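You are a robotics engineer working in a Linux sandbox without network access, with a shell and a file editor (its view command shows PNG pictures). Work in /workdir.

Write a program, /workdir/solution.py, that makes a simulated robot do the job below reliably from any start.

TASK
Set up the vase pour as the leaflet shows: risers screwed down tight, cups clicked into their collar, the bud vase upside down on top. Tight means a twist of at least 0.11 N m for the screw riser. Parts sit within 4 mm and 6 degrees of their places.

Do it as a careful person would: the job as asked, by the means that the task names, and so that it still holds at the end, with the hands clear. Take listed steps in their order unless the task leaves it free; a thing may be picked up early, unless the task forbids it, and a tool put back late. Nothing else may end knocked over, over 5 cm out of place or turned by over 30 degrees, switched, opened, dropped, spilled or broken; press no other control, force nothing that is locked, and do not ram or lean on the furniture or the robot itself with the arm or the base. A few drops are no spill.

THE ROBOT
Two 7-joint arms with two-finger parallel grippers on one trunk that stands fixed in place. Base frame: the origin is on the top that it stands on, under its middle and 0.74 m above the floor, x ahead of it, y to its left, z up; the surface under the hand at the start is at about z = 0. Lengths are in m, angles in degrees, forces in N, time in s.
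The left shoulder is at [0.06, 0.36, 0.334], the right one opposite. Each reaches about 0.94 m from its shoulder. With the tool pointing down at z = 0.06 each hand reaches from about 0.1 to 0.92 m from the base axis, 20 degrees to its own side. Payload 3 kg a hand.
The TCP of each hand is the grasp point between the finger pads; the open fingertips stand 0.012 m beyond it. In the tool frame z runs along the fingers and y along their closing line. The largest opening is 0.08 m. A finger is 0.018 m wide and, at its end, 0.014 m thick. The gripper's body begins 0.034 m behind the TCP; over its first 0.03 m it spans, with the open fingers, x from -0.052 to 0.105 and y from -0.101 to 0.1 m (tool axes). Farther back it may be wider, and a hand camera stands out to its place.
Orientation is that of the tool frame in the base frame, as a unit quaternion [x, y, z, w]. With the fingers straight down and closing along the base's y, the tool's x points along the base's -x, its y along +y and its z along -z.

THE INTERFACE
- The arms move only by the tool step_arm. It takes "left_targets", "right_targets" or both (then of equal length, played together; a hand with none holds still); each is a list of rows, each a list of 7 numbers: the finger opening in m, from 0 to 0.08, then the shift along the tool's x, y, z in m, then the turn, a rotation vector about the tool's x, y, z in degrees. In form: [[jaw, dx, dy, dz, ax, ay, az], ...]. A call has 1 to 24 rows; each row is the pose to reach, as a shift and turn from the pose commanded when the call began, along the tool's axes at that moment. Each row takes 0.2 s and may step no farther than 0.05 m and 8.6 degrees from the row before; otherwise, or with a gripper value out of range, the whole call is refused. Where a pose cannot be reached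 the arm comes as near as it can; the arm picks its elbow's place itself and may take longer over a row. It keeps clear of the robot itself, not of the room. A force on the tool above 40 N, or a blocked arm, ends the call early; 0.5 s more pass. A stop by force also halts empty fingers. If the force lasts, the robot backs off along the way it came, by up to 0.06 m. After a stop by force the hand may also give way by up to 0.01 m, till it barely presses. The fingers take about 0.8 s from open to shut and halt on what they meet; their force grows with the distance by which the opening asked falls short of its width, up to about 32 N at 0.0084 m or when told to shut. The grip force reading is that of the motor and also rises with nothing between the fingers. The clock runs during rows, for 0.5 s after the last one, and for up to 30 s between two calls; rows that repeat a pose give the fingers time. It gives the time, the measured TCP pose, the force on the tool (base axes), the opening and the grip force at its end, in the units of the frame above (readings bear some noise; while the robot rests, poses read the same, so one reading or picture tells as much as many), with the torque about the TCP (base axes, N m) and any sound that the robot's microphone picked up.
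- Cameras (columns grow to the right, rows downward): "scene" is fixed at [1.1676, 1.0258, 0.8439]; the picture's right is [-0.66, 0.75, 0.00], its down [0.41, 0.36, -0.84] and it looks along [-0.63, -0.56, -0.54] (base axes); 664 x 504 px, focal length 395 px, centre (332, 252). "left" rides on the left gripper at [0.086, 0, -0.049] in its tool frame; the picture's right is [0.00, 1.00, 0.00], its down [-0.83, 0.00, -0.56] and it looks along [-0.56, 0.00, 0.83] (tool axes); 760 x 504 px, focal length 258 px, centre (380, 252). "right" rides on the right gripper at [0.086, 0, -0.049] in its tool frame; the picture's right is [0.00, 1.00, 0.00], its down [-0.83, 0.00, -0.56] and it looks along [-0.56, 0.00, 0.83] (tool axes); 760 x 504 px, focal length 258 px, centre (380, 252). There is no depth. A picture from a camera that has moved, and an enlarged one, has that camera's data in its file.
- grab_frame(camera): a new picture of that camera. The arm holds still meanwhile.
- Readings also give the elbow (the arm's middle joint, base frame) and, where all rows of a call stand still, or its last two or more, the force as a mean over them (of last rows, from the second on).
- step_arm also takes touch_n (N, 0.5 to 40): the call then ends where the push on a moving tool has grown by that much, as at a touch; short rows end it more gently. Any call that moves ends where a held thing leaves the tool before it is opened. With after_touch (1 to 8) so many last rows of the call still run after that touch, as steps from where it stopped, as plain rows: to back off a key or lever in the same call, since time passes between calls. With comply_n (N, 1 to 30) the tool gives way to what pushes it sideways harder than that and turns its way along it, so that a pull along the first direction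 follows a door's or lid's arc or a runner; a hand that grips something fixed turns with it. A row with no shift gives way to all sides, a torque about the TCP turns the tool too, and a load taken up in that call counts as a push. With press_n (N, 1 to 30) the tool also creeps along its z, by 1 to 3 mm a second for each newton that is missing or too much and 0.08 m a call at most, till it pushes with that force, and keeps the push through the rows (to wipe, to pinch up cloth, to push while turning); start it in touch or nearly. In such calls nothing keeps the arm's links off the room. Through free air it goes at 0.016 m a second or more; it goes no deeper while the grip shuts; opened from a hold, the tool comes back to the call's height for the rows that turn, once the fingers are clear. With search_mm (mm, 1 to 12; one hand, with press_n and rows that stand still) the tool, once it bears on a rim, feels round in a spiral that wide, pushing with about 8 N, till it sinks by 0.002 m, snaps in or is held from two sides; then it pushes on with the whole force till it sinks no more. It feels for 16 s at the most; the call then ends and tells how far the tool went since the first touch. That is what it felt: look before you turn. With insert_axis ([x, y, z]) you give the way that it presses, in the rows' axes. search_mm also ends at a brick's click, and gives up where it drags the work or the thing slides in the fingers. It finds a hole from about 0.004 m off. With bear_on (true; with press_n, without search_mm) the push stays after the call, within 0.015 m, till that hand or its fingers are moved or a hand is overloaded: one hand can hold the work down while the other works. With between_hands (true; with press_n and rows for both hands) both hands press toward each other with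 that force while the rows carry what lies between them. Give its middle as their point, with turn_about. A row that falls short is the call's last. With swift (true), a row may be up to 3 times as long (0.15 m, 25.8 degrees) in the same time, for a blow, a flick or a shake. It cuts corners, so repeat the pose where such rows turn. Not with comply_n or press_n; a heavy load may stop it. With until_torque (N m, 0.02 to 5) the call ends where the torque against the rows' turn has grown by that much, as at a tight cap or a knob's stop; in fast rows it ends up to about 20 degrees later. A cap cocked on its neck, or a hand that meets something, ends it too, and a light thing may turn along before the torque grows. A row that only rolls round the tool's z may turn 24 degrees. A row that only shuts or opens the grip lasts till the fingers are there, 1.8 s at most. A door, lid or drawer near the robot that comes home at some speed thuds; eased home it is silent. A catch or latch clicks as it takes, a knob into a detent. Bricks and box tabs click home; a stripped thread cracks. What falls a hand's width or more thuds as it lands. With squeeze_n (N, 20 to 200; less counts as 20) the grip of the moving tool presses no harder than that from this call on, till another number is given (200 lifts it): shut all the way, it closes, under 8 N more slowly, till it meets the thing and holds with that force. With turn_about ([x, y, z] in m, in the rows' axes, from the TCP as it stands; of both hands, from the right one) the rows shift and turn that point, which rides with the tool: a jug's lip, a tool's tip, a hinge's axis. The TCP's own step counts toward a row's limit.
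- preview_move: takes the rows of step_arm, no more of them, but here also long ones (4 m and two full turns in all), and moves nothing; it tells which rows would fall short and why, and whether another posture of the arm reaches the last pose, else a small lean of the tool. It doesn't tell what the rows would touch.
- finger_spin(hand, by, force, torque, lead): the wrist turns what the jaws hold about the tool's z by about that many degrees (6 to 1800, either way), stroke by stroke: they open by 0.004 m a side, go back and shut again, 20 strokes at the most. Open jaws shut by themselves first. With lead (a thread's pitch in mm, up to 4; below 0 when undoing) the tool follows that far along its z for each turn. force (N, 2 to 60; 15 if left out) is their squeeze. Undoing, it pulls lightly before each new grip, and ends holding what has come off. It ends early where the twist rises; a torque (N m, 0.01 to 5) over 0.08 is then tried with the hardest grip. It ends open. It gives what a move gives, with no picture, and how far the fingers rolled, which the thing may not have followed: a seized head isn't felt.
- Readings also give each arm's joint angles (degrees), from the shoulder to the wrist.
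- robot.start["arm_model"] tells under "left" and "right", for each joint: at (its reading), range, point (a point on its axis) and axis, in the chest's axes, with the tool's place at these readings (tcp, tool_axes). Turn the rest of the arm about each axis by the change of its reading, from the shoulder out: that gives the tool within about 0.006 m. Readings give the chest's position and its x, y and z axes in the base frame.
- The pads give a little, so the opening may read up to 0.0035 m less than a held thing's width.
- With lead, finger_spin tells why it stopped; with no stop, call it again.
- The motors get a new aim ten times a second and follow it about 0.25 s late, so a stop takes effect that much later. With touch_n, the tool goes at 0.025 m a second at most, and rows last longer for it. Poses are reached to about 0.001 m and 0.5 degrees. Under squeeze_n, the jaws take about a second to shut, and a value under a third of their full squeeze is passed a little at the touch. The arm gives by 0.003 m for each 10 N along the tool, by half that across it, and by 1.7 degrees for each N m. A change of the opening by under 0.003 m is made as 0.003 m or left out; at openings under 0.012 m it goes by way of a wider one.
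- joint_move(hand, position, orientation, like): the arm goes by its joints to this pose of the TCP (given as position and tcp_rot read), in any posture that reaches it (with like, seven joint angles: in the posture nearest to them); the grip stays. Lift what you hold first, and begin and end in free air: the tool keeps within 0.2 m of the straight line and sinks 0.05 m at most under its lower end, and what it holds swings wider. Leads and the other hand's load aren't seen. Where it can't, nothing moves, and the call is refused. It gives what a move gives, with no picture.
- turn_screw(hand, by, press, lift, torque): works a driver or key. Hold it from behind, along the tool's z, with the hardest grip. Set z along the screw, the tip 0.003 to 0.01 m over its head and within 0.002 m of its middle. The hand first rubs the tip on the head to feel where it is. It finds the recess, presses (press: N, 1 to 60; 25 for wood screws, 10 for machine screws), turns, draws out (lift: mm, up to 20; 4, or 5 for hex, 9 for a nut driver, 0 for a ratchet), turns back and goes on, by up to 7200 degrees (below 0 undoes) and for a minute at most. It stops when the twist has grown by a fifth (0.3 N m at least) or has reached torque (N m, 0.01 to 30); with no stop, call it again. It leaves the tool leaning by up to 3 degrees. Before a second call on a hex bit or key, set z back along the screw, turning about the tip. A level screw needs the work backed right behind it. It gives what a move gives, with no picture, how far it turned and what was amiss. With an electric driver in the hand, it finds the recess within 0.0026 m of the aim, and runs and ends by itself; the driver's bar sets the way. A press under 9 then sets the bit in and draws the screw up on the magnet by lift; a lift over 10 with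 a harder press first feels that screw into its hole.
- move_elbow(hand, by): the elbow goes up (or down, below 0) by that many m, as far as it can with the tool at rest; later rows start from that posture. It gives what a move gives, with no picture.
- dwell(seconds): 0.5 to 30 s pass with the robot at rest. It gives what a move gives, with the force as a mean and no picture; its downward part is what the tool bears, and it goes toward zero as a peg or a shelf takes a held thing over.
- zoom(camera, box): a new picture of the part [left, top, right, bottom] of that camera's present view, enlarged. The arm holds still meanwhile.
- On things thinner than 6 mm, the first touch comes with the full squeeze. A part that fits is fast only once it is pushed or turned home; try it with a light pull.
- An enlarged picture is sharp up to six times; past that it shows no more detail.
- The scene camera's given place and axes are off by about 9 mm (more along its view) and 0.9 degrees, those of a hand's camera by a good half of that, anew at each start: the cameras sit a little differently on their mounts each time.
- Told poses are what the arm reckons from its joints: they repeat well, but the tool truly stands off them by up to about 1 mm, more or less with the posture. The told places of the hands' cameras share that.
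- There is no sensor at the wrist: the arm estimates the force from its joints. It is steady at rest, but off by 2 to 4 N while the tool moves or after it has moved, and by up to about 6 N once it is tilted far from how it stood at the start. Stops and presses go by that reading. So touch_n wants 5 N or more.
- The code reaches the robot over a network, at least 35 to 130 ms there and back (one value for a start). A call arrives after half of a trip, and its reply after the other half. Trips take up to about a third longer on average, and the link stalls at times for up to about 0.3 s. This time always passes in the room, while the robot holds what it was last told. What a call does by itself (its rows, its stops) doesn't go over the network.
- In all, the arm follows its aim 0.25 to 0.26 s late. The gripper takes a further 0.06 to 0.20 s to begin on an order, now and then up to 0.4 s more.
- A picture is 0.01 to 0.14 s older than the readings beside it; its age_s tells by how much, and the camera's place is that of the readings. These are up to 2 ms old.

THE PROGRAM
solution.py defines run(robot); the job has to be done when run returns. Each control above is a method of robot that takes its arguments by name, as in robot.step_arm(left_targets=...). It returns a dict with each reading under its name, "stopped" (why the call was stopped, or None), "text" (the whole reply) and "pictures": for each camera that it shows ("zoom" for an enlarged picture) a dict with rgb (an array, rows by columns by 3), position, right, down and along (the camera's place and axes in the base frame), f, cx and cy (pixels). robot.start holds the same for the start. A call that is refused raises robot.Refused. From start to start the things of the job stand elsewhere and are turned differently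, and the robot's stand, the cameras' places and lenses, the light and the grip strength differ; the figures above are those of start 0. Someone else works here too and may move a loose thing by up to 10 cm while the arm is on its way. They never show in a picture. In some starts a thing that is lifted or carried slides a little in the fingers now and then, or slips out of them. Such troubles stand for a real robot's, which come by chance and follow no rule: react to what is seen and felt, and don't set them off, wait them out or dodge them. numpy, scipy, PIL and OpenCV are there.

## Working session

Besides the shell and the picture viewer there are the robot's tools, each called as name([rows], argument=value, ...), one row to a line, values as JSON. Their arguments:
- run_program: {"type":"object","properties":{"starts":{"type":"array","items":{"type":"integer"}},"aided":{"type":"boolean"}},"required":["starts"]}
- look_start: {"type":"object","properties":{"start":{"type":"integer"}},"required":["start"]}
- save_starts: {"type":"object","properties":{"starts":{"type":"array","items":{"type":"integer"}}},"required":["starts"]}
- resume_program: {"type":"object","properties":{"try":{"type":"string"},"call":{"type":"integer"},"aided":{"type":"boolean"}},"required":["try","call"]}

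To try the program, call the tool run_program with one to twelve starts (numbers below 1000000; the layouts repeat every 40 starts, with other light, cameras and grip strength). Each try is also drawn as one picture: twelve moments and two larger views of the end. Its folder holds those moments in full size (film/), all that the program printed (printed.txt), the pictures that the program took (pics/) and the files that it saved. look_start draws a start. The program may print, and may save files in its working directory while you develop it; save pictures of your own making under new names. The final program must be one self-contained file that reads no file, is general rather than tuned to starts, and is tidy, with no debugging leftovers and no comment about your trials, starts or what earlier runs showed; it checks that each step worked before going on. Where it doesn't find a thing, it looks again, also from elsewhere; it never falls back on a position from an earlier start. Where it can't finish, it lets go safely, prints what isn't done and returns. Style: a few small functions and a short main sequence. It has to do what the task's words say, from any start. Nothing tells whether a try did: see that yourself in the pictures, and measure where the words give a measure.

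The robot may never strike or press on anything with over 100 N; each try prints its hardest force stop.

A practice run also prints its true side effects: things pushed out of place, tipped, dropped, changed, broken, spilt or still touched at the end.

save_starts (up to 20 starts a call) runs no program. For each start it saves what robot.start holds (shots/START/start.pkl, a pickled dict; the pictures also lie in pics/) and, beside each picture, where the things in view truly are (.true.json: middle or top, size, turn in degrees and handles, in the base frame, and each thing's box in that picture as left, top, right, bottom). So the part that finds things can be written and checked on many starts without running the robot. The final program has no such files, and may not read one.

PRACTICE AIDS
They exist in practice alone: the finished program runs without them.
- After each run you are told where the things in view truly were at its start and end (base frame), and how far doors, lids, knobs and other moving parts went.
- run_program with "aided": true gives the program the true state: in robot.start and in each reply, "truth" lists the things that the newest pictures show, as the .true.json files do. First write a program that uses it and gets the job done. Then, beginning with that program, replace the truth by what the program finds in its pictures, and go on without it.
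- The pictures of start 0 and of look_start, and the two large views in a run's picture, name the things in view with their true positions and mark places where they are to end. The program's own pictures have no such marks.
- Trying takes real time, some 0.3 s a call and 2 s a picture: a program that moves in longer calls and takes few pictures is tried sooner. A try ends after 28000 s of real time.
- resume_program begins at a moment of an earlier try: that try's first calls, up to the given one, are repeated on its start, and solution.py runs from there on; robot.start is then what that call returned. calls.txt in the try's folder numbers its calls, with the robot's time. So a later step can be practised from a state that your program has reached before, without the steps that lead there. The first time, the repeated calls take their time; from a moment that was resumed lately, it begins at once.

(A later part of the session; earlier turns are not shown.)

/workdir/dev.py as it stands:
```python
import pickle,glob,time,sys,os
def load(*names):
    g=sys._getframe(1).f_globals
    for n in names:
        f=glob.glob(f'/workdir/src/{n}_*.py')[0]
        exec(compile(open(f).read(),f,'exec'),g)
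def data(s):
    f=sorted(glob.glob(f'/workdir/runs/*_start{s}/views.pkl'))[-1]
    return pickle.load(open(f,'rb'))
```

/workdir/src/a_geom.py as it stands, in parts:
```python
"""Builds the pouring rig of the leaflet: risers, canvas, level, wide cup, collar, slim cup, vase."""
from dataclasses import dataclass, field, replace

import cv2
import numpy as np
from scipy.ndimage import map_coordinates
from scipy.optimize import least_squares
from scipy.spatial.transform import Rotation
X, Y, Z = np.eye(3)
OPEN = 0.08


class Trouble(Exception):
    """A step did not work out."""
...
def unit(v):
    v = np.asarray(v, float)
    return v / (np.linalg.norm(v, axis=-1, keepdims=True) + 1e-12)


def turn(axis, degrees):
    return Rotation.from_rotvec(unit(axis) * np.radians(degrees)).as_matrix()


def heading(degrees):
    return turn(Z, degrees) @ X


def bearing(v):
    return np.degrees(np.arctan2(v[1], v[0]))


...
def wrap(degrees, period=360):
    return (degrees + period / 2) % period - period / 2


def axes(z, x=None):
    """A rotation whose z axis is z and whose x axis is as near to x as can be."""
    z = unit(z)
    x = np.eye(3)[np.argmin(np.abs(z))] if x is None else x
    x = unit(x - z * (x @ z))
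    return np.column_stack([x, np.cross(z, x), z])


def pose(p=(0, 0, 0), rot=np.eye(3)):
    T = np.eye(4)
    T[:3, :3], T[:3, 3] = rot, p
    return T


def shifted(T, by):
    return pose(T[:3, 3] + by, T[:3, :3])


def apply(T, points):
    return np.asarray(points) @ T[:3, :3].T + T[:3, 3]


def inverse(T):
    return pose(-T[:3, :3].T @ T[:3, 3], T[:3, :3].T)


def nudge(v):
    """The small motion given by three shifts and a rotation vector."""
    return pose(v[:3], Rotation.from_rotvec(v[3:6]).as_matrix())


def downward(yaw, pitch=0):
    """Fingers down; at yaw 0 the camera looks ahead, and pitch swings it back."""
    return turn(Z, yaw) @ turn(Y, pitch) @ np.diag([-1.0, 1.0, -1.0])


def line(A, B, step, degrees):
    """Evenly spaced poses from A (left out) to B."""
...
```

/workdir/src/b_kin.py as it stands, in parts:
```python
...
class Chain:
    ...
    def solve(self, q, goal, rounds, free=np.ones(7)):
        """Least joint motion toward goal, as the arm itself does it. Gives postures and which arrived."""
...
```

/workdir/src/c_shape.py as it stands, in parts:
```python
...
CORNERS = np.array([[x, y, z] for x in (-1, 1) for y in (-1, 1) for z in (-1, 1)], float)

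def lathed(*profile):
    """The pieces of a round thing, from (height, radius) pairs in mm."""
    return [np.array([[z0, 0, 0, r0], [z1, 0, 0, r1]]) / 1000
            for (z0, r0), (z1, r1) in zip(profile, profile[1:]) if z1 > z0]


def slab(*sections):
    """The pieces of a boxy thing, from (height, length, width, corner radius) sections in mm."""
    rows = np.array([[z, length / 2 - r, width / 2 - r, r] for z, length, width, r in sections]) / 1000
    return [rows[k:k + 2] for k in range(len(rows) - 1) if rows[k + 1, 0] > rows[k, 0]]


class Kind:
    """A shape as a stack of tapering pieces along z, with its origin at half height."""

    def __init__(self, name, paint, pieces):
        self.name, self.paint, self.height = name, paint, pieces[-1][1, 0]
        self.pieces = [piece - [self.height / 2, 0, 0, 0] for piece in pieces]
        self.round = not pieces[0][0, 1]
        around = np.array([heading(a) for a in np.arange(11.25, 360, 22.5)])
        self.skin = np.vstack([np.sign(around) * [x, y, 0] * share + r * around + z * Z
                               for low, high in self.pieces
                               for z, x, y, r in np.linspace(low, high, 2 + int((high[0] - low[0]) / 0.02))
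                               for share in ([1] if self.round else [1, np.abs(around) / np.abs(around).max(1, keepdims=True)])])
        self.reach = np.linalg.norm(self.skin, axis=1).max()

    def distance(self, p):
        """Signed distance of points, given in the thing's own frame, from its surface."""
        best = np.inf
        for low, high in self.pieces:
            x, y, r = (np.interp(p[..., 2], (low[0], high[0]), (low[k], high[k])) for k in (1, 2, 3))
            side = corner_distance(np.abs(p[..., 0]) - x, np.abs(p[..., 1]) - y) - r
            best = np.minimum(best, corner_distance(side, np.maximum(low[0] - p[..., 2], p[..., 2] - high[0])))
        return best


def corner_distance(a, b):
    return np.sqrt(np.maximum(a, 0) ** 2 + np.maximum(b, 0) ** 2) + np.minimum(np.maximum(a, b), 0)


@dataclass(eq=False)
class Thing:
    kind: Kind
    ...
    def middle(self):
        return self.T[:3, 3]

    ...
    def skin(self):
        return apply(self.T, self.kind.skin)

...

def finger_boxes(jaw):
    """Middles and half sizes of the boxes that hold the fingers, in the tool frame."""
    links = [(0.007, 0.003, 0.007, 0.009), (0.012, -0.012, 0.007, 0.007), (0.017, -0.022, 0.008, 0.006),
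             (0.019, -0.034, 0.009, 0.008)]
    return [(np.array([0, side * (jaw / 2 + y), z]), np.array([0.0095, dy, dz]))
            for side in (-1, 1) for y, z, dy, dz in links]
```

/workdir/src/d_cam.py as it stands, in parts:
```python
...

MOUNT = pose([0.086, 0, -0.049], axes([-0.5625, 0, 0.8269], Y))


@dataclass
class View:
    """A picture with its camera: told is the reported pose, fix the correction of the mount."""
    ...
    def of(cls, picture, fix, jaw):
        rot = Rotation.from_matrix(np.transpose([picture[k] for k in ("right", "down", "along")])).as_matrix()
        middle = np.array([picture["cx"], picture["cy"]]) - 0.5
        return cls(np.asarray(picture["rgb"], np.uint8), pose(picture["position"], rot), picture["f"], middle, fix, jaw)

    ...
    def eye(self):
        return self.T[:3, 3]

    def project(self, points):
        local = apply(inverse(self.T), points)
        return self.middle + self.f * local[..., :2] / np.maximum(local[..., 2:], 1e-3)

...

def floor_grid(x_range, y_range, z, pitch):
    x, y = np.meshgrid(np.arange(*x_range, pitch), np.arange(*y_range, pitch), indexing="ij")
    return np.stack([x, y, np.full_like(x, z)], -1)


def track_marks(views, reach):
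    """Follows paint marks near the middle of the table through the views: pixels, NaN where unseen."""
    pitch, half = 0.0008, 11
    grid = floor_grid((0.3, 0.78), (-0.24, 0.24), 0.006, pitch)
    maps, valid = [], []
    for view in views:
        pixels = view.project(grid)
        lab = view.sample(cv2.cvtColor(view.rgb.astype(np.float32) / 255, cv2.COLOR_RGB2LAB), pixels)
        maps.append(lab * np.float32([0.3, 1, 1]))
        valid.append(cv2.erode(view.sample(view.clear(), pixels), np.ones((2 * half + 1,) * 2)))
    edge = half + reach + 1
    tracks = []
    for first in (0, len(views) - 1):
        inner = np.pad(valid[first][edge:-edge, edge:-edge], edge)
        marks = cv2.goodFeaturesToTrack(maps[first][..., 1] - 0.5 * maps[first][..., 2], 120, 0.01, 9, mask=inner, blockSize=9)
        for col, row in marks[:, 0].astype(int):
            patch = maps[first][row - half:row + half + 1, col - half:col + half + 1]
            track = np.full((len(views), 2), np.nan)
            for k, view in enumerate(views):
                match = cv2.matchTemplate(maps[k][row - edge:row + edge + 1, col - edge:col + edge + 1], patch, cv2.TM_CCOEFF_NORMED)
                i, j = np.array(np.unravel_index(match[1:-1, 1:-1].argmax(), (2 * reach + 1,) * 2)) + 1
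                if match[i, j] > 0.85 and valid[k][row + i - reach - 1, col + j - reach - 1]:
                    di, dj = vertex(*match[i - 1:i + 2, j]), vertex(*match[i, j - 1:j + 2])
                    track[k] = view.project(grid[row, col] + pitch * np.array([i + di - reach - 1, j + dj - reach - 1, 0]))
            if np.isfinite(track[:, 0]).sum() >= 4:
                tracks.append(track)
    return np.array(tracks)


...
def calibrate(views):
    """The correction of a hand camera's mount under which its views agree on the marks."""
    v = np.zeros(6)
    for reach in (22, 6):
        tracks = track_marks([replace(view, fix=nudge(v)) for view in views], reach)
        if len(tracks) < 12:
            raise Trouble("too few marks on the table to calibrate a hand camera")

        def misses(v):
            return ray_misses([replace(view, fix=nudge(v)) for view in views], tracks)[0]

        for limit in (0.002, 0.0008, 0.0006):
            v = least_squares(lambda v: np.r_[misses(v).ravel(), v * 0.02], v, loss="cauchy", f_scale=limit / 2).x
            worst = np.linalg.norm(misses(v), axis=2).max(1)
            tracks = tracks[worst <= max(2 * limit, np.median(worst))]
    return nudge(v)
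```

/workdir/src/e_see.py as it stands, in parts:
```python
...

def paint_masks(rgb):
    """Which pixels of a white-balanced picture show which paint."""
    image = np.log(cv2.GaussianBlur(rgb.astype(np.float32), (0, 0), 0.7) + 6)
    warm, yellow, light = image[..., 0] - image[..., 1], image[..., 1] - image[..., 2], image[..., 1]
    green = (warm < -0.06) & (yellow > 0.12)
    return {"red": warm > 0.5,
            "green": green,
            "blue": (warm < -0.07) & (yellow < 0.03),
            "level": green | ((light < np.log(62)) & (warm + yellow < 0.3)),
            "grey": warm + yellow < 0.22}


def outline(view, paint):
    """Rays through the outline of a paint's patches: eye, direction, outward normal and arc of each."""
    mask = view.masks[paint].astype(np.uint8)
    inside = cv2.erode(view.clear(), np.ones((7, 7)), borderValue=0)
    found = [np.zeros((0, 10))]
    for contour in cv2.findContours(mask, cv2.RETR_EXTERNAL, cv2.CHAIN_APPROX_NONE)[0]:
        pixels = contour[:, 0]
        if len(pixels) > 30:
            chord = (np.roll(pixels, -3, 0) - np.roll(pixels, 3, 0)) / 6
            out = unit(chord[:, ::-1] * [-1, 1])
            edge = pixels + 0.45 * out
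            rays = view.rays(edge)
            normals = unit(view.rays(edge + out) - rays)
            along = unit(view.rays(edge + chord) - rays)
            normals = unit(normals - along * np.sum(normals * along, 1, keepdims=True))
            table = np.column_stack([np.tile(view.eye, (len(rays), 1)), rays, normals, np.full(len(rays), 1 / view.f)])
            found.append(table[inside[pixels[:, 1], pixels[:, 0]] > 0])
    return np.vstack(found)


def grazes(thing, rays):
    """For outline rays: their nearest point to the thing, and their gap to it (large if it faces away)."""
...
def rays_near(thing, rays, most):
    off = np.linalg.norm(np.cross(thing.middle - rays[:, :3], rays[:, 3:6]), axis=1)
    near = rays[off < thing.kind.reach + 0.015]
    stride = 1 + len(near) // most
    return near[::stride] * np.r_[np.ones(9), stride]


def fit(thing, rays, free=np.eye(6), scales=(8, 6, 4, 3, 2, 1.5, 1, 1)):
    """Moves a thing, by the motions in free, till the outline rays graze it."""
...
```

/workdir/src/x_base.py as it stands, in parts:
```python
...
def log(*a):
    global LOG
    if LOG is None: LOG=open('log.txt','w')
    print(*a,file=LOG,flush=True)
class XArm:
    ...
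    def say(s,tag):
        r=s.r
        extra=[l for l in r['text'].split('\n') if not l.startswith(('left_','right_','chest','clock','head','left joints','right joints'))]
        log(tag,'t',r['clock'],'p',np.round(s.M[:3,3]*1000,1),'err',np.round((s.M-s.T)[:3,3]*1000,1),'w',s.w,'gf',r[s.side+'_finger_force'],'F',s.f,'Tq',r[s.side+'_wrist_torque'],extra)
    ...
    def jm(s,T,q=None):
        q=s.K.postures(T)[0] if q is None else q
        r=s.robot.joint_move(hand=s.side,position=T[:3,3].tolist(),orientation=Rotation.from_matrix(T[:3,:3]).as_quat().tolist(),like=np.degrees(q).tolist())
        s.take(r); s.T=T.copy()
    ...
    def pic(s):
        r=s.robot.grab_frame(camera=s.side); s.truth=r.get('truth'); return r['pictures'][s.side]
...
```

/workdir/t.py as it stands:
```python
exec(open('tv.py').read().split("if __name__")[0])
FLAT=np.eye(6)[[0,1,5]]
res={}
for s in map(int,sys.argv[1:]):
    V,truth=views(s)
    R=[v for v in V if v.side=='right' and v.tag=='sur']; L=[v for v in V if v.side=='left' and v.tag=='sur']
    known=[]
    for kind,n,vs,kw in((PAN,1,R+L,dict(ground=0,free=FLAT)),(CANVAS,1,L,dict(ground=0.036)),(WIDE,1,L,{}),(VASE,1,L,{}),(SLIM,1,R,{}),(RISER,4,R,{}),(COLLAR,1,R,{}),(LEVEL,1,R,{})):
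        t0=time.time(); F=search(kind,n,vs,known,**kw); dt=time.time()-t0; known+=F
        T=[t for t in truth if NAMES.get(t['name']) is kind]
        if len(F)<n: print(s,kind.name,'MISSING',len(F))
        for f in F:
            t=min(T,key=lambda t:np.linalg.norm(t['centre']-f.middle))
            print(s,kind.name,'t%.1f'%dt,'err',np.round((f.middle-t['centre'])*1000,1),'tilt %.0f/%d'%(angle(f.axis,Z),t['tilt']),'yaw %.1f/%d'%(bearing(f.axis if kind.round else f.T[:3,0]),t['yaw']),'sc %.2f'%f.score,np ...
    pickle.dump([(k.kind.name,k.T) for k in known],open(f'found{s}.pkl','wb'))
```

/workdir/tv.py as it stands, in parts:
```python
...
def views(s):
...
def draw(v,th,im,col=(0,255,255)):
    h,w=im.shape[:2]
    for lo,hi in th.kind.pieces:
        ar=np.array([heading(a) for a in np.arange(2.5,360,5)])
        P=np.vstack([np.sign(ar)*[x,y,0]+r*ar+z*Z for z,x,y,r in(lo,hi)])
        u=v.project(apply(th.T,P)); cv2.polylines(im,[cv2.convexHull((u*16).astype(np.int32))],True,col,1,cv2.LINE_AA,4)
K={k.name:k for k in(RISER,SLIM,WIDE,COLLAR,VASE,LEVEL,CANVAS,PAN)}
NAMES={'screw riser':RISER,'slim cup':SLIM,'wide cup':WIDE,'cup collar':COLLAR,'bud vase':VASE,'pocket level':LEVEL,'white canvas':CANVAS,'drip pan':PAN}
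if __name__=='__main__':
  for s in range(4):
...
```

```bash
cd /workdir && python3 - <<'EOF'
s=open('src/d_cam.py').read()
s=s.replace("(0.3, 0.78), (-0.24, 0.24)","(0.25, 0.8), (-0.45, 0.45)").replace("for first in (0, len(views) - 1)","for first in range(0, len(views), 2)").replace("120, 0.01","100, 0.003")
s=s.replace("v * 0.02","v * 0.005")
open('src/d_cam.py','w').write(s)
EOF
cat > t2.py <<'EOF'
from dev import *
load('a','b','c','d')
D={(s,side):v for s,side,v,tr,A in pickle.load(open('pads.pkl','rb'))}
fixes={}
for s in range(12):
    out,truth,start=data(s); o=[]
    for side in('right','left'):
        V=[View.of(p,np.eye(4),OPEN) for sd,tag,p in out if sd==side and tag!='zoom']
        t=time.time(); fixes[s,side]=fix=calibrate(V); dt=time.time()-t
        o.append('%s t%.0f %s'%(side,dt,np.round((fix[:3,3]-D[s,side][:3])*1000,1)))
    print(s,*o)
pickle.dump(fixes,open('fixes.pkl','wb'))
EOF
python3 t2.py; python3 t.py 0 1 2 3 4 5 6 7 8 9 10 11 > o.txt; grep -E "MISS" o.txt; grep "^0 " o.txt
```

```text
0 right t6 [ 0.2  0.2 -0.2] left t6 [0.2 0.5 0.3]
1 right t7 [0.1 0.2 0. ] left t7 [ 0.1 -0.   0.1]
2 right t7 [-0.  -0.1 -0. ] left t7 [ 0.1 -0.1  0. ]
3 right t7 [ 0.   0.1 -0.1] left t6 [-0.   0.1  0. ]
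4 right t6 [-0.1 -0.   0.3] left t6 [-0. -0.  0.]
5 right t6 [0.1 0.3 0. ] left t6 [-0.2  0.7  0. ]
6 right t6 [ 0.   0.  -0.1] left t6 [-0.   0.4  0.1]
7 right t6 [-0.1  0.1  0.1] left t7 [ 0. -0.  0.]
8 right t7 [0.  0.2 0. ] left t7 [-0.1 -0.  -0.1]
9 right t7 [-0.1  0.1  0.2] left t7 [0.  0.1 0.1]
10 right t7 [ 0.1  0.1 -0.1] left t7 [ 0. -0.  0.]
11 right t7 [ 0.1  0.1 -0. ] left t7 [-0.1  0.1 -0.1]
1 vase MISSING 0
5 vase MISSING 0
7 vase MISSING 0
11 vase MISSING 0
0 pan t0.3 err [-0.6  1.4 -4. ] tilt 0/0 yaw 27.2/-153 sc 0.73 [0.65 0.64 0.24]
0 canvas t0.4 err [0.  1.5 0.5] tilt 1/0 yaw 88.2/88 sc 0.97 [0.94 0.94 0.94]
0 wide cup t0.4 err [-3.6  1.2 -3.3] tilt 2/0 yaw -169.9/-55 sc 0.90 [0.72 0.36 0.29 0.29 0.22]
0 vase t0.2 err [-1.9  1.6  0. ] tilt 88/88 yaw 102.1/-168 sc 0.89 [0.65 0.55]
0 slim cup t0.4 err [0.6 1.4 0.5] tilt 89/89 yaw 85.9/176 sc 0.75 [0.78 0.61 0.11]
0 riser t0.8 err [ 0.1 -1.1  2. ] tilt 91/90 yaw -67.9/23 sc 0.92 [0.83 0.75 0.74 0.49 0.38]
0 riser t0.8 err [0.5 0.4 2.7] tilt 88/90 yaw 42.9/133 sc 0.89 [0.76 0.76 0.69 0.68 0.42]
0 riser t0.8 err [0.7 0.3 2.5] tilt 85/90 yaw 59.7/149 sc 0.89 [0.75 0.74 0.7  0.7  0.46]
0 riser t0.8 err [ 0.1 -0.1  2.9] tilt 92/90 yaw -163.5/-74 sc 0.84 [0.7  0.6  0.6  0.37 0.35]
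0 collar t0.3 err [-0.7  1.   1.5] tilt 11/0 yaw 161.3/97 sc 1.00 [0.86 0.58 0.52 0.46 0.42]
0 level t0.6 err [ 1.2 -0.4  2.7] tilt 3/0 yaw 7.3/-173 sc 0.88 [0.64 0.64]
```

```bash
cd /workdir && cat > t2.py <<'EOF'
exec(open('tv.py').read().split("if __name__")[0])
P={k:[] for k in K}
for s in range(12):
    V,truth=views(s)
    for n,T in pickle.load(open(f'found{s}.pkl','rb')):
        f=Thing(K[n],T)
        if not f.kind.round: continue
        side='left' if f.middle[1]>0 else 'right'
        zs=[v for v in V if v.tag=='zoom' and v.side==side and np.all(np.abs(v.project(f.middle)-[380,252])<[300,180])]
        if not zs: continue
        t=min([t for t in truth if NAMES.get(t['name']) is f.kind],key=lambda t:np.linalg.norm(t['centre']-f.middle))
        rot=f.T[:3,:3] if t['tilt'] else np.eye(3)
        f=Thing(f.kind,pose(t['centre'],rot))
        if 0<t['tilt']<80: continue
        rays=np.vstack([outline(v,f.kind.paint) for v in zs])
        g=fit(f,rays,np.eye(6)[[0,1,5]])
        near=rays_near(g,rays,3000); pts,gap=grazes(g,near); ok=np.abs(gap)<0.004
        l=apply(inverse(g.T),pts[ok]); P[n].append((t['tilt']>45,np.c_[l[:,2]+g.kind.height/2,np.hypot(l[:,0],l[:,1])]*1000))
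im=np.full((1150,1400,3),255,np.uint8)
for n,(x0,y0,sc) in {'riser':(40,300,12),'collar':(700,420,12),'slim cup':(40,620,10),'vase':(40,1120,10),'wide cup':(700,980,8)}.items():
    k=K[n]; H=int(k.height*1000)
    for z in range(0,H+3,5): cv2.line(im,(x0+z*sc,y0),(x0+z*sc,y0-int(k.skin[:,0].max()*1000+4)*sc),(220,220,220) if z%10 else (170,170,170))
    for r in range(0,int(k.skin[:,0].max()*1000+5),5): cv2.line(im,(x0,y0-r*sc),(x0+H*sc,y0-r*sc),(220,220,220) if r%10 else (170,170,170))
    for lying,a in P[n]:
        for z,r in a: im[int(y0-r*sc),int(x0+z*sc)]=(0,0,255) if lying else (255,0,0)
    cv2.putText(im,n,(x0+20,y0-10),0,0.6,(0,0,0))
cv2.imwrite('m.png',im)
EOF
python3 t2.py
```

```text
(no output)
```

View /workdir/m.png

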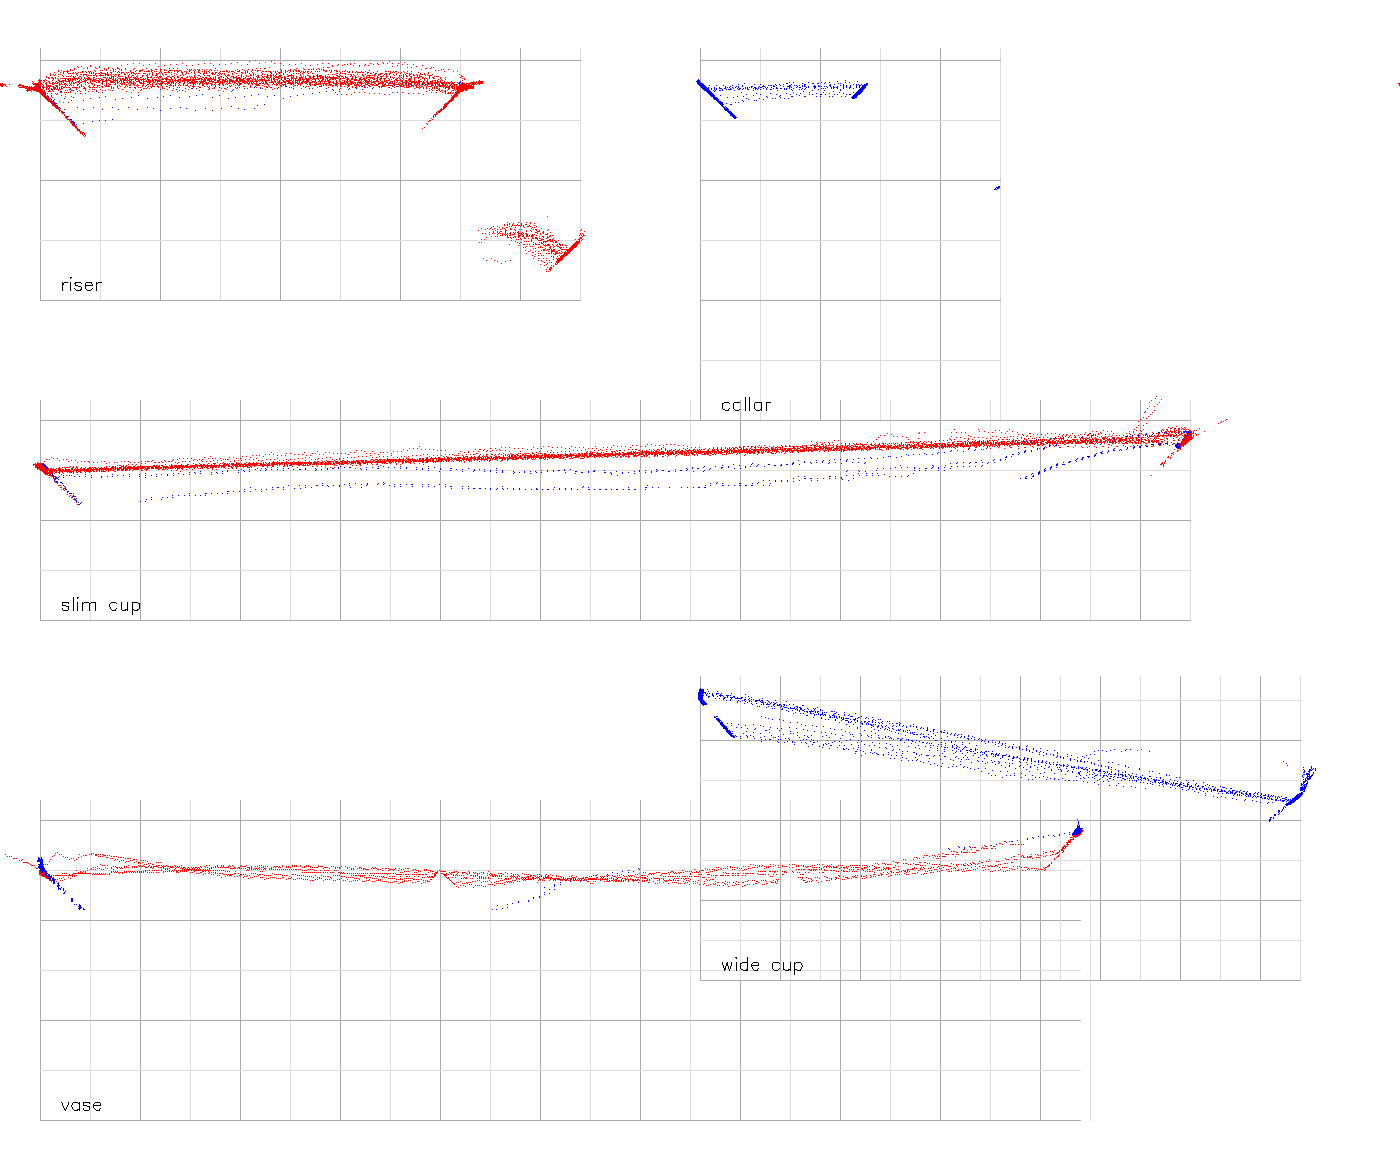

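```bash
cd /workdir && python3 - <<'EOF'
from PIL import Image
import glob
fs=['runs/012_start0/pics/000_scene.png','runs/012_start3/pics/000_scene.png','runs/012_start8/pics/000_scene.png',sorted(glob.glob('runs/012_start8/pics/*_left.png'))[-1],sorted(glob.glob('runs/012_start8/pics/*_left.png'))[3],sorted(glob.glob('runs/012_start6/pics/*_left.png'))[-1]]
W=Image.new('RGB',(760*3,1008))
for k,f in enumerate(fs): W.paste(Image.open(f),((k%3)*760,(k//3)*504))
W.resize((1824,806),Image.LANCZOS).save('m.png')
EOF
```

```text
(no output)
```

View /workdir/m.png

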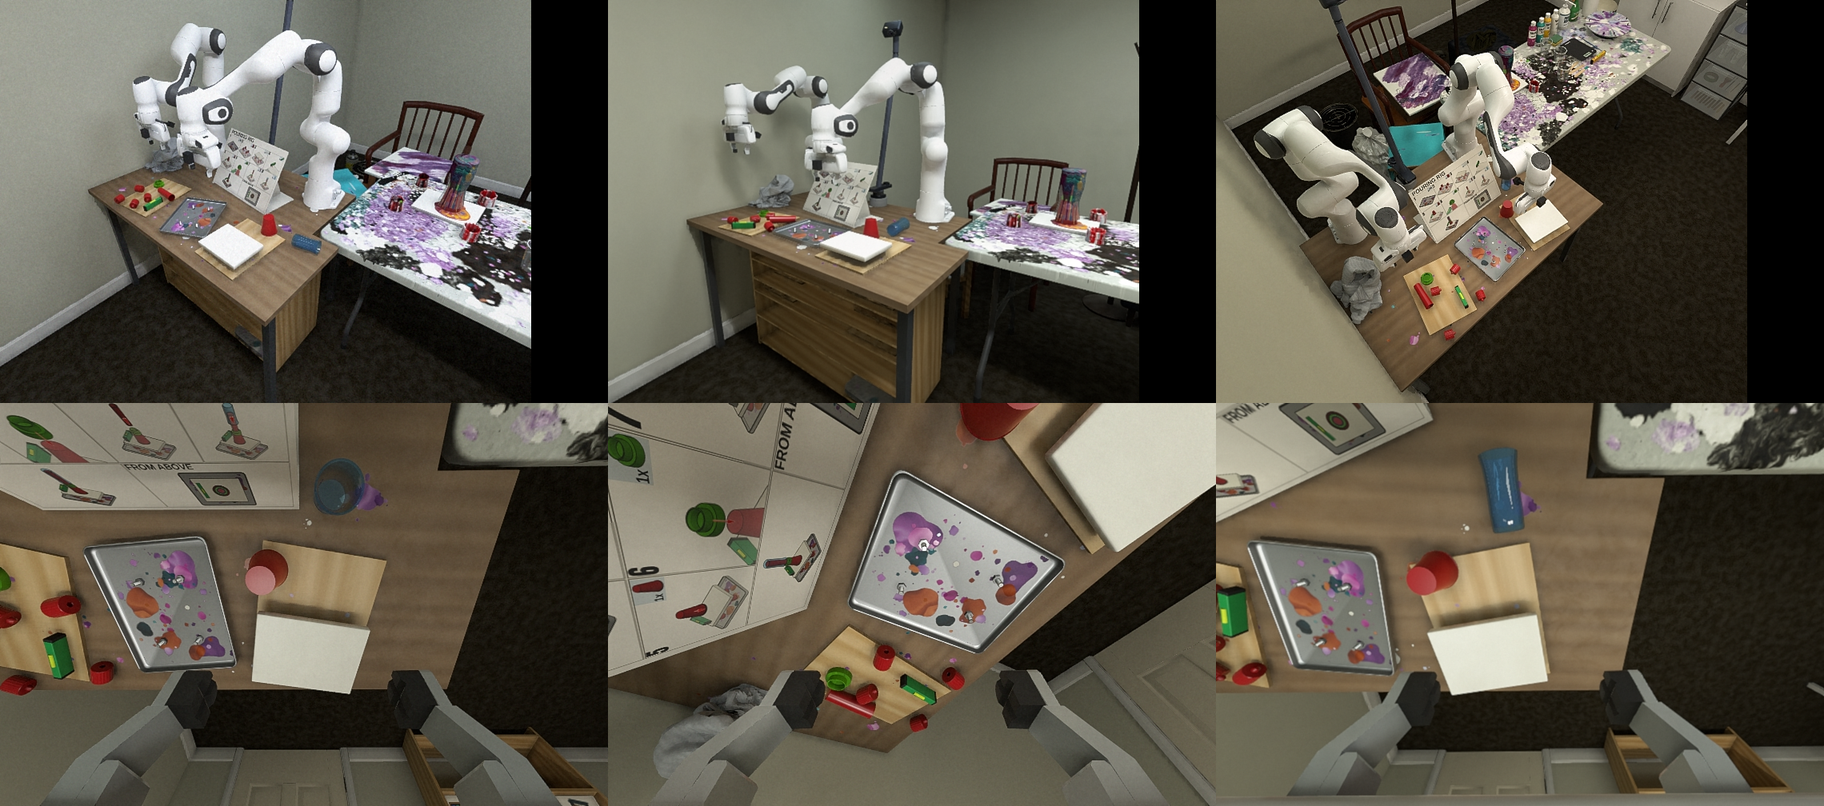

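```bash
cd /workdir && python3 - <<'EOF'
s=open('src/c_shape.py').read()
a=s.index('def lathed'); b=s.index('def corner_distance')
s=s[:a]+'''def lathed(*profile):
    """The sections of a round thing, from (height, radius) pairs in mm."""
    return np.array([[z, 0, 0, r, 0] for z, r in profile]) / 1000


def slab(length, width, height, radius=0, top=None, lean=0):
    """The sections of a boxy thing, in mm; top is its length and width up there, lean the top's shift along y."""
    return np.array([[z, x / 2 - radius, y / 2 - radius, radius, shift]
                     for z, (x, y), shift in ((0, (length, width), 0), (height, top or (length, width), lean))]) / 1000


class Kind:
    """A shape as a stack of tapering pieces along z, with its origin at half height."""

    def __init__(self, name, paint, sections):
        self.name, self.paint, self.height, self.round = name, paint, sections[-1, 0], not sections[0, 1]
        sections = sections - [self.height / 2, 0, 0, 0, 0]
        self.pieces = [(low, high) for low, high in zip(sections, sections[1:]) if high[0] > low[0]]
        around = np.array([heading(a) for a in np.arange(11.25, 360, 22.5)])
        square = np.clip(around * 1.7, -1, 1)
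        self.skin = np.vstack([square * [x, y, 0] + r * around + [0, shift, z] for low, high in self.pieces
                               for z, x, y, r, shift in np.linspace(low, high, 2 + int((high[0] - low[0]) / 0.02))])
        self.reach = np.linalg.norm(self.skin, axis=1).max()

    def distance(self, p):
        """Signed distance of points, given in the thing's own frame, from its surface."""
        best = np.inf
        for low, high in self.pieces:
            share = np.clip((p[..., 2] - low[0]) / (high[0] - low[0]), 0, 1)
            x, y, r, shift = (low[k] + share * (high[k] - low[k]) if high[k] != low[k] else low[k] for k in (1, 2, 3, 4))
            side = corner_distance(np.abs(p[..., 0]) - x, np.abs(p[..., 1] - shift) - y) - r
            best = np.minimum(best, corner_distance(side, np.maximum(low[0] - p[..., 2], p[..., 2] - high[0])))
        return best


'''+s[b:]
a=s.index('RISER = '); b=s.index('def finger_boxes')
s=s[:a]+'''RISER = Kind("riser", "red", lathed((0, 17.9), (35, 17.9), (35, 5.8), (45, 4.5)))
SLIM = Kind("slim cup", "red", lathed((0, 15), (115, 18.6)))
WIDE = Kind("wide cup", "red", lathed((0, 35), (75, 23)))
COLLAR = Kind("collar", "green", lathed((0, 27.8), (13, 27.8), (13, 19.5), (25, 19.5)))
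VASE = Kind("vase", "blue", lathed((0, 25.2), (70, 24.2), (104, 28.6)))
LEVEL = Kind("level", "level", slab(100, 16, 26))
CANVAS = Kind("canvas", "grey", slab(203, 152, 17))
PAN = Kind("pan", "grey", slab(250, 195, 20, 12, top=(270, 215)))
BOARD = Kind("board", "board", slab(290, 220, 9))
LEAFLET = Kind("leaflet", "grey", slab(420, 193, 265, top=(420, 10), lean=-60))


'''+s[b:]
open('src/c_shape.py','w').write(s)
s=open('src/e_see.py').read()
a=s.index('def paint_masks'); b=s.index('def outline')
s=s[:a]+'''def paint_masks(rgb):
    """Which pixels of a white-balanced picture show which paint; gleams and stains within a patch belong to it."""
    image = np.log(cv2.GaussianBlur(rgb.astype(np.float32), (0, 0), 0.7) + 6)
    warm, yellow, light = image[..., 0] - image[..., 1], image[..., 1] - image[..., 2], image[..., 1] - np.log(116)
    green = (warm < -0.06) & (yellow > 0.12)
    wood = (np.abs(warm - 0.22) < 0.14) & (yellow > 0.12) & (light > -0.8)
    masks = {"red": warm > 0.45, "green": green, "blue": (warm < -0.07) & (yellow < 0.03),
             "level": green | ((light < -0.63) & (warm + yellow < 0.3)), "grey": warm + yellow < 0.22,
             "wood": wood, "board": wood & (cv2.blur(yellow + 0.25 * light, (3, 3)) > 0.33)}
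    for paint, mask in masks.items():
        _, labels, stats, _ = cv2.connectedComponentsWithStats((~mask).astype(np.uint8), connectivity=4)
        masks[paint] = (mask | (stats[:, cv2.CC_STAT_AREA] < (5000 if paint == "grey" else 1200))[labels]).astype(np.uint8)
    return masks


'''+s[b:]
s=s.replace('''    mask = view.masks[paint].astype(np.uint8)
''','').replace("cv2.findContours(mask, cv2.RETR_EXTERNAL","cv2.findContours(view.masks[paint], cv2.RETR_LIST")
open('src/e_see.py','w').write(s)
s=open('tv.py').read()
s=s.replace("P=np.vstack([np.sign(ar)*[x,y,0]+r*ar+z*Z for z,x,y,r in(lo,hi)])","P=np.vstack([np.sign(ar)*[x,y,0]+r*ar+[0,sh,z] for z,x,y,r,sh in(lo,hi)])")
s=s.replace("CANVAS,PAN)}","CANVAS,PAN,BOARD,LEAFLET)}")
open('tv.py','w').write(s)
EOF
cat > t2.py <<'EOF'
exec(open('tv.py').read().split("if __name__")[0])
from scipy.optimize import minimize
FLAT=np.eye(6)[[0,1,5]]
I={'drip pan':[],'pocket level':[],'leaflet':[],'white canvas':[],'wide cup':[],'cup collar':[]}
for s in range(0,12):
    V,truth=views(s)
    for t in truth:
        n=t['name']
        if n in I and t['tilt']==0:
            paint={'pocket level':'level','wide cup':'red','cup collar':'green'}.get(n,'grey')
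            vs=[v for v in V if np.linalg.norm(v.eye-t['centre'])<0.5]
            I[n].append((t,np.vstack([outline(v,paint) for v in vs])))
def run(n,make,p0,yaw=0):
    p=np.array(p0,float)
    def place(k,t,T=None):
        return Thing(k,pose(np.r_[t['centre'][:2] if T is None else T[:2,3],t['foot_top_z'][0]+k.height/2],turn(Z,t['yaw']+yaw) if T is None else T[:3,:3]))
    for it in range(3):
        k=make(p); F=[fit(place(k,t),r,FLAT,(3,2,1,1)) for t,r in I[n]]
        R=[]
        for f,(t,r) in zip(F,I[n]):
            near=rays_near(f,r,3000); near=near[np.abs(grazes(f,near)[1])<(0.004 if n!='leaflet' else 0.02/(1+it))]; R.append(near[::1+len(near)//300])
        def res(p):
            k=make(p); return np.clip(np.concatenate([grazes(place(k,t,f.T),r)[1] for f,(t,_),r in zip(F,I[n],R)]),-0.02,0.02)*1000
        o=least_squares(res,p,loss='cauchy',f_scale=0.6,diff_step=0.01,max_nfev=8); p=o.x
    E=np.array([np.r_[(f.middle-t['centre'])[:2]*1000,wrap(bearing(f.T[:3,0])-t['yaw']-yaw,180)] for f,(t,_) in zip(F,I[n])])
    print(n,np.round(p,1),'med gap %.2f'%np.median(np.abs(o.fun)),'err mean',np.round(E.mean(0),1),'sd',np.round(E.std(0),1))
run('drip pan',lambda p:Kind('','',slab(p[0]-p[4],p[1]-p[4],p[2],p[3],top=(p[0],p[1]))),[270,215,20,12,15])
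run('pocket level',lambda p:Kind('','',slab(p[0],p[1],p[2],1)),[100,16,26])
run('white canvas',lambda p:Kind('','',slab(p[0],p[1],p[2],1)),[203,152,17])
run('wide cup',lambda p:Kind('','',lathed((0,p[0]),(75,p[1]))),[35,23])
run('cup collar',lambda p:Kind('','',lathed((0,p[0]),(p[1],p[0]),(p[1],p[2]),(25,p[2]))),[28,13,19.5])
run('leaflet',lambda p:Kind('','',slab(p[0],p[1],265,top=(p[0],10),lean=-p[2])),[420,193,60],180)
EOF
time python3 t2.py
```

```text
drip pan [273.7 218.5  20.4  17.6  39.7] med gap 0.29 err mean [ 0.5  0.  -0.1] sd [0.5 0.5 0.2]
pocket level [95.3 15.3 28.6] med gap 0.50 err mean [ 0.6 -0.3  0. ] sd [0.6 0.6 0.4]
white canvas [201.5 152.   18. ] med gap 0.68 err mean [ 0.5  0.8 -0.1] sd [0.6 0.7 0.3]
wide cup [35.3 21.9] med gap 0.42 err mean [ 0.1 -0.2 -0.3] sd [0.7 0.8 0.5]
cup collar [27.3 14.  20.5] med gap 0.27 err mean [ 0.2 -0.2  0.2] sd [0.5 0.4 1.3]
leaflet [423.9 193.4  52.3] med gap 0.51 err mean [-0.7  0.2 -0. ] sd [0.7 0.6 0.3]
real	0m14.562s
user	0m15.619s
sys	0m0.970s
```

```bash
cd /workdir && python3 - <<'EOF'
s=open('src/a_geom.py').read()
s=s.replace("from dataclasses import dataclass, field, replace\n","from dataclasses import dataclass, replace\nfrom functools import cached_property\nfrom itertools import product\n").replace("from scipy.ndimage import map_coordinates\n","")
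s=s.replace("OPEN = 0.08\n","OPEN = 0.08\nANY_MOTION = np.eye(6)\nFLAT_MOTION = ANY_MOTION[[0, 1, 5]]\n")
open('src/a_geom.py','w').write(s)

s=open('src/c_shape.py').read()
a=s.index('RISER = '); b=s.index('def finger_boxes')
s=s[:a]+'''def cuboid(middle, size, frame=np.eye(4)):
    """A plain obstacle, given in m."""
    return Thing(Kind("obstacle", None, slab(*np.multiply(size, 1000))), frame @ pose(middle))


def post(foot, radius, height, frame=np.eye(4)):
    kind = Kind("obstacle", None, lathed((0, radius * 1000), (height * 1000, radius * 1000)))
    return Thing(kind, frame @ pose(foot + Z * height / 2))


RISER = Kind("riser", "red", lathed((0, 17.9), (35, 17.9), (35, 5.8), (45, 4.5)))
SLIM = Kind("slim cup", "red", lathed((0, 15), (115, 18.6)))
WIDE = Kind("wide cup", "red", lathed((0, 35.2), (75, 22.3)))
COLLAR = Kind("collar", "green", lathed((0, 27.5), (14, 27.5), (14, 20.3), (25, 20.3)))
VASE = Kind("vase", "blue", lathed((0, 25.2), (70, 24.2), (104, 28.6)))
LEVEL = Kind("level", "level", slab(97, 15.6, 27))
CANVAS = Kind("canvas", "grey", slab(202.5, 152, 17))
PAN = Kind("pan", "grey", slab(234, 179, 20, 17, top=(273, 218)))
BOARD = Kind("board", "board", slab(290, 220, 9))
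LEAFLET = Kind("leaflet", "grey", slab(423, 193, 265, top=(423, 10), lean=-52))
STUDS = np.array([[x, y, 0] for x in (-0.0635, 0.0635) for y in (-0.038, 0.038)])
STUD_TIP, THREAD_START, NUT_TOP, THREAD_PITCH = 0.028, 0.020, 0.012, 0.00125


'''+s[b:]
open('src/c_shape.py','w').write(s)

s=open('src/d_cam.py').read()
a=s.index('@dataclass\nclass View'); b=s.index('def floor_grid')
s=s[:a]+'''def paint_masks(rgb):
    """Which pixels of a white-balanced picture show which paint; gleams and stains within a patch belong to it."""
    image = np.log(cv2.GaussianBlur(rgb.astype(np.float32), (0, 0), 0.7) + 6)
    warm, yellow, light = image[..., 0] - image[..., 1], image[..., 1] - image[..., 2], image[..., 1] - np.log(116)
    green = (warm < -0.06) & (yellow > 0.12)
    wood = (np.abs(warm - 0.22) < 0.14) & (yellow > 0.12) & (light > -0.8)
    masks = {"red": warm > 0.45, "green": green, "blue": (warm < -0.07) & (yellow < 0.03),
             "level": green | ((light < -0.55) & (warm + yellow < 0.3)), "grey": warm + yellow < 0.22,
             "wood": wood, "board": wood & (cv2.blur(yellow + 0.25 * light, (3, 3)) > 0.33),
             "yellow": (np.abs(warm) < 0.15) & (yellow > 0.6) & (light > 0), "teal": warm < -0.08}
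    for paint, mask in masks.items():
        _, labels, stats, _ = cv2.connectedComponentsWithStats((~mask).astype(np.uint8), connectivity=4)
        holes = stats[:, cv2.CC_STAT_AREA] < {"grey": 8000, "wood": 300}.get(paint, 1200)
        masks[paint] = (mask | holes[labels]).astype(np.uint8)
    return masks


@dataclass
class View:
    """A picture with its camera: told is the reported pose, fix corrects the mount and gain the colours."""
    rgb: np.ndarray
    told: np.ndarray
    f: float
    middle: np.ndarray
    jaw: float
    fix: np.ndarray
    gain: np.ndarray

    @classmethod
    def of(cls, picture, jaw, fix, gain):
        rot = Rotation.from_matrix(np.transpose([picture[k] for k in ("right", "down", "along")])).as_matrix()
        middle = np.array([picture["cx"], picture["cy"]]) - 0.5
        return cls(np.asarray(picture["rgb"], np.uint8), pose(picture["position"], rot), picture["f"], middle, jaw, fix, gain)

    @cached_property
    def T(self):
        return self.told @ self.fix

    @property
    def eye(self):
        return self.T[:3, 3]

    @cached_property
    def masks(self):
        return paint_masks(self.rgb * self.gain)

    @cached_property
    def clear(self):
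        """Mask of the pixels that the camera's own hand does not hide."""
        mask = np.ones(self.rgb.shape[:2], np.uint8)
        tool = self.told @ inverse(MOUNT)
        for middle, half in [*finger_boxes(self.jaw), ([0, 0, -0.055], [0.024, 0.1, 0.018])]:
            corners = apply(tool, middle + CORNERS * (np.array(half) + 0.0012))
            cv2.fillConvexPoly(mask, cv2.convexHull(self.project(corners).astype(np.int32)), 0)
        return mask

    def project(self, points):
        local = apply(inverse(self.T), points)
        return np.clip(self.middle + self.f * local[..., :2] / np.maximum(local[..., 2:], 1e-3), -5000, 5000)

    def rays(self, pixels):
        flat = (np.asarray(pixels, float) - self.middle) / self.f
        return unit(np.concatenate([flat, np.ones_like(flat[..., :1])], -1) @ self.T[:3, :3].T)

    def sample(self, image, points):
        """What an image of this view holds at a grid or a list of points in the room; 0 outside the picture."""
        pixels = self.project(points).astype(np.float32)
        values = cv2.remap(image, pixels.reshape(-1, *pixels.shape[-2:]), None, cv2.INTER_LINEAR)
        return values.reshape(pixels.shape[:-1] + image.shape[2:])


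def eye_pose(eye, yaw, pitch):
    """The tool pose that puts the hand's camera at eye."""
    rot = downward(yaw, pitch)
    return pose(eye - rot @ MOUNT[:3, 3], rot)


'''+s[b:]
s=s.replace('''        pixels = view.project(grid)
        lab = view.sample(cv2.cvtColor(view.rgb.astype(np.float32) / 255, cv2.COLOR_RGB2LAB), pixels)
''','''        lab = view.sample(cv2.cvtColor(view.rgb.astype(np.float32) / 255, cv2.COLOR_RGB2LAB), grid)
''').replace("view.sample(view.clear(), pixels)","view.sample(view.clear, grid)")
s=s.replace('''    """The correction of a hand camera's mount under which its views agree on the marks."""''','''    """The correction of a hand camera's mount under which its views agree, and the gain that evens out its colours."""''')
s=s.replace('''    return nudge(v)
''','''    grid = floor_grid((0.35, 0.7), (-0.5, 0.5), 0, 0.01)
    desk = np.vstack([view.sample(view.rgb, grid)[view.sample(view.clear, grid) > 0] for view in views])
    return nudge(v), DESK_COLOUR / np.median(desk, 0)
''').replace("axes([-0.5625, 0, 0.8269], Y))\n","axes([-0.5625, 0, 0.8269], Y))\nDESK_COLOUR = np.array([132, 110, 87])\n")
open('src/d_cam.py','w').write(s)
EOF
cat > src/e_see.py <<'EOF'


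# ---------------------------------------------------------------- finding things in pictures

def outline(views, paint):
    """Rays through the outlines of a paint's patches: eye, direction, outward normal and angular length of each."""
    found = [np.zeros((0, 10))]
    for view in views:
        inside = cv2.erode(view.clear, np.ones((7, 7)), borderValue=0)
        for contour in cv2.findContours(view.masks[paint], cv2.RETR_LIST, cv2.CHAIN_APPROX_NONE)[0]:
            pixels = contour[:, 0]
            if len(pixels) > 30:
                chord = unit(np.roll(pixels, -3, 0) - np.roll(pixels, 3, 0))
                edge = pixels + 0.45 * chord[:, ::-1] * [-1, 1]
                rays = view.rays(edge)
                normals = unit(np.cross(rays, view.rays(edge + chord)))
                table = np.column_stack([np.tile(view.eye, (len(rays), 1)), rays, normals, np.full(len(rays), 1 / view.f)])
                found.append(table[inside[pixels[:, 1], pixels[:, 0]] > 0])
    return np.vstack(found)


def rays_near(thing, rays, most):
    off = np.linalg.norm(np.cross(thing.middle - rays[:, :3], rays[:, 3:6]), axis=1)
    near = rays[off < thing.kind.reach + 0.015]
    stride = 1 + len(near) // most
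    return near[::stride] * np.r_[np.ones(9), stride]


def grazes(thing, rays):
    """For outline rays: their nearest point to the thing, and their gap to it (large if it faces away)."""
    eyes, directions, normals = rays[:, :3], rays[:, 3:6], rays[:, 6:9]
    points = eyes + directions * np.sum((thing.middle - eyes) * directions, 1, keepdims=True)
    for span, count in ((1, 21), (0.1, 7), (0.025, 7)):
        along = points[:, None] + directions[:, None] * np.linspace(-span, span, count)[:, None] * thing.kind.reach
        gaps = thing.distance(along)
        points = along[np.arange(len(rays)), gaps.argmin(1)]
    facing = thing.distance(points + 0.004 * normals) - thing.distance(points - 0.004 * normals) > 0.002
    return points, np.where(facing, gaps.min(1), 1)


def fit(thing, rays, free=ANY_MOTION, scales=(8, 6, 4, 3, 2, 1.5, 1, 1)):
    """A copy of a thing, moved by the motions in free till the outline rays graze it."""
    for scale in np.array(scales) / 1000:
        near = rays_near(thing, rays, 400 if scale > 0.0015 else 1200)
        points, gaps = grazes(thing, near)
        J = np.hstack([near[:, 6:9], np.cross(points - thing.middle, near[:, 6:9])])
        weights = 1 / (1 + (gaps / scale) ** 2) ** 2
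        damping = np.diag([1, 1, 1] + [thing.kind.reach ** 2] * 3) / 2
        v = free.T @ np.linalg.solve(free @ (J.T * weights @ J + damping) @ free.T, free @ (J.T @ (weights * gaps)))
        thing = Thing(thing.kind, pose(thing.middle + v[:3], nudge(v)[:3, :3] @ thing.T[:3, :3]))
    return thing


def support(thing, views, rays):
    """The share of a thing's outline that the views bear out."""
    expected = 0.05
    for view in views:
        hull = cv2.convexHull(view.project(thing.skin).astype(np.int32))
        expected += np.sum(cv2.polylines(np.zeros_like(view.clear), [hull], True, 1) & view.clear) / view.f
    near = rays_near(thing, rays, 2000)
    return np.sum(near[:, 9] * np.exp(-(grazes(thing, near)[1] / (0.0014 + 0.006 * thing.kind.reach)) ** 2)) / expected


def best_fit(kind, starts, views, rays, free):
    fits = [fit(Thing(kind, T), rays, free) for T in starts]
    return max(((thing, support(thing, views, rays)) for thing in fits), key=lambda pair: pair[1])


def occupied(views, paint, points):
    """How surely each point lies in something of this paint; a view in which other parts hide it has no say."""
    votes, voters = 0, 0
    for view in views:
        others = view.masks["red"] | view.masks["green"] | view.masks["blue"] | view.masks["grey"] * (paint == "board")
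        votes = votes + view.sample(view.clear & view.masks[paint], points).astype(np.float32)
        voters = voters + view.sample(view.clear & (view.masks[paint] | 1 - others), points).astype(np.float32)
    return (votes / np.maximum(voters, 1)) ** 3 * (voters >= 2)


def vacated(thing, view):
    """Whether bare wood shows where a thing should be."""
    core = apply(thing.T, 0.7 * thing.kind.skin)
    return view.sample(view.clear & view.masks["wood"] & 1 - view.masks[thing.kind.paint], core).mean() > 0.15


def rested(kind, rot, spot):
    """The pose in which a thing that is turned by rot just touches the ground at the height of spot."""
    return pose(spot - Z * (kind.skin @ rot[2]).min(), rot)


def resting_turns(kind):
    if kind.round:
        return [axes(Z), axes(-Z)][:1 if kind is RISER else 2] + [axes(heading(a)) for a in range(0, 360, 20)]
    yaws = range(-135, -44, 5) if kind is LEAFLET else range(0, 180, 6)
    return [turn(Z, a) @ turn(X, roll) for a in yaws for roll in ((0, 90) if kind is LEVEL else (0,))]


def search(kind, count, views, known=(), ground=0.006, free=ANY_MOTION, least=0.4):
    """Finds up to count things of a kind anywhere on the desk, apart from the known ones."""
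    z = ground + min(0.016, 0.7 * kind.height)
    grid = floor_grid((0.05, 0.9), (-0.72, 0.72), z, 0.003)
    span = 0.003 * (int(kind.reach / 0.003) + 4)
    patch = floor_grid((-span, span + 0.001), (-span, span + 0.001), z, 0.003)
    taken, rays = occupied(views, kind.paint, grid), outline(views, kind.paint)
    rests, scores, found = [rested(kind, rot, Z * ground) for rot in resting_turns(kind)], [], []
    for T in rests:
        gap = Thing(kind, T).distance(patch)
        core, halo = gap < 0, (gap > 0.003) & (gap < 0.012)
        scores.append(cv2.filter2D(taken, -1, core / core.sum() - 0.6 * halo / halo.sum(), borderType=cv2.BORDER_CONSTANT))
    scores = np.array(scores)
    for thing in known:
        scores[:, thing.distance(grid) < 0] = 0
    for _ in range(count + 6):
        _, row, col = np.unravel_index(scores.argmax(), scores.shape)
        window = np.s_[max(row - 4, 0):row + 5, max(col - 4, 0):col + 5]
        local = scores[(slice(None), *window)].reshape(len(rests), -1)
        if len(found) == count or local.max() < 0.25:
            break
        starts = [shifted(rests[k], grid[window].reshape(-1, 3)[local[k].argmax()] * [1, 1, 0])
                  for k in np.argsort(-local.max(1))[:10] if local[k].max() > 0.7 * local.max()]
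        best, backing = best_fit(kind, starts, views, rays, free)
        best.backing, best.score = backing, local.max()
        scores[:, np.linalg.norm(grid - grid[row, col], axis=2) < max(0.015, 0.25 * kind.reach)] = 0
        if backing > least and all(thing.distance(best.middle) > 0 for thing in [*known, *found]):
            found.append(best)
            scores[:, best.distance(grid) < 0.004] = 0
    return found
EOF
cat > src/x_cal.py <<'EOF'
CAL=[((0.48,-0.05,0.36),0,25),((0.52,-0.0,0.3),-40,30),((0.44,-0.17,0.3),60,0),((0.51,0.09,0.29),110,52),((0.56,0.01,0.3),200,30)]
SUR=[((0.42,-0.20,0.40),0,22),((0.62,-0.14,0.37),20,28),((0.62,-0.44,0.37),0,28),((0.42,-0.44,0.39),0,22)]
def run(robot):
    out=[]
    A={s:XArm(robot,s) for s in('left','right')}
    truth={}
    def keep(tr):
        for t in (tr['things'] if isinstance(tr,dict) else tr): truth[(t['name'],tuple(t['centre']))]=t
    keep(robot.start['truth'])
    for s,o,g in(('right','left',1),('left','right',-1)):
        A[o].jm(pose([0.42,0.48*g,0.33],downward(0)))
        for tag,views in (('cal',CAL[::-1]),('sur',SUR)):
            for (x,y,z),yaw,pitch in views:
                A[s].jm(eye_pose((x,y*g,z),yaw*g,pitch))
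                out.append((s,tag,A[s].pic())); keep(A[s].truth)
    pickle.dump((out,list(truth.values()),{k:v for k,v in robot.start.items() if k!='pictures'}),open('views.pkl','wb'))
EOF
cat src/a_geom.py src/b_kin.py src/x_base.py src/x_cal.py > solution.py; python3 -c "import solution"
```

```text
(no output)
```

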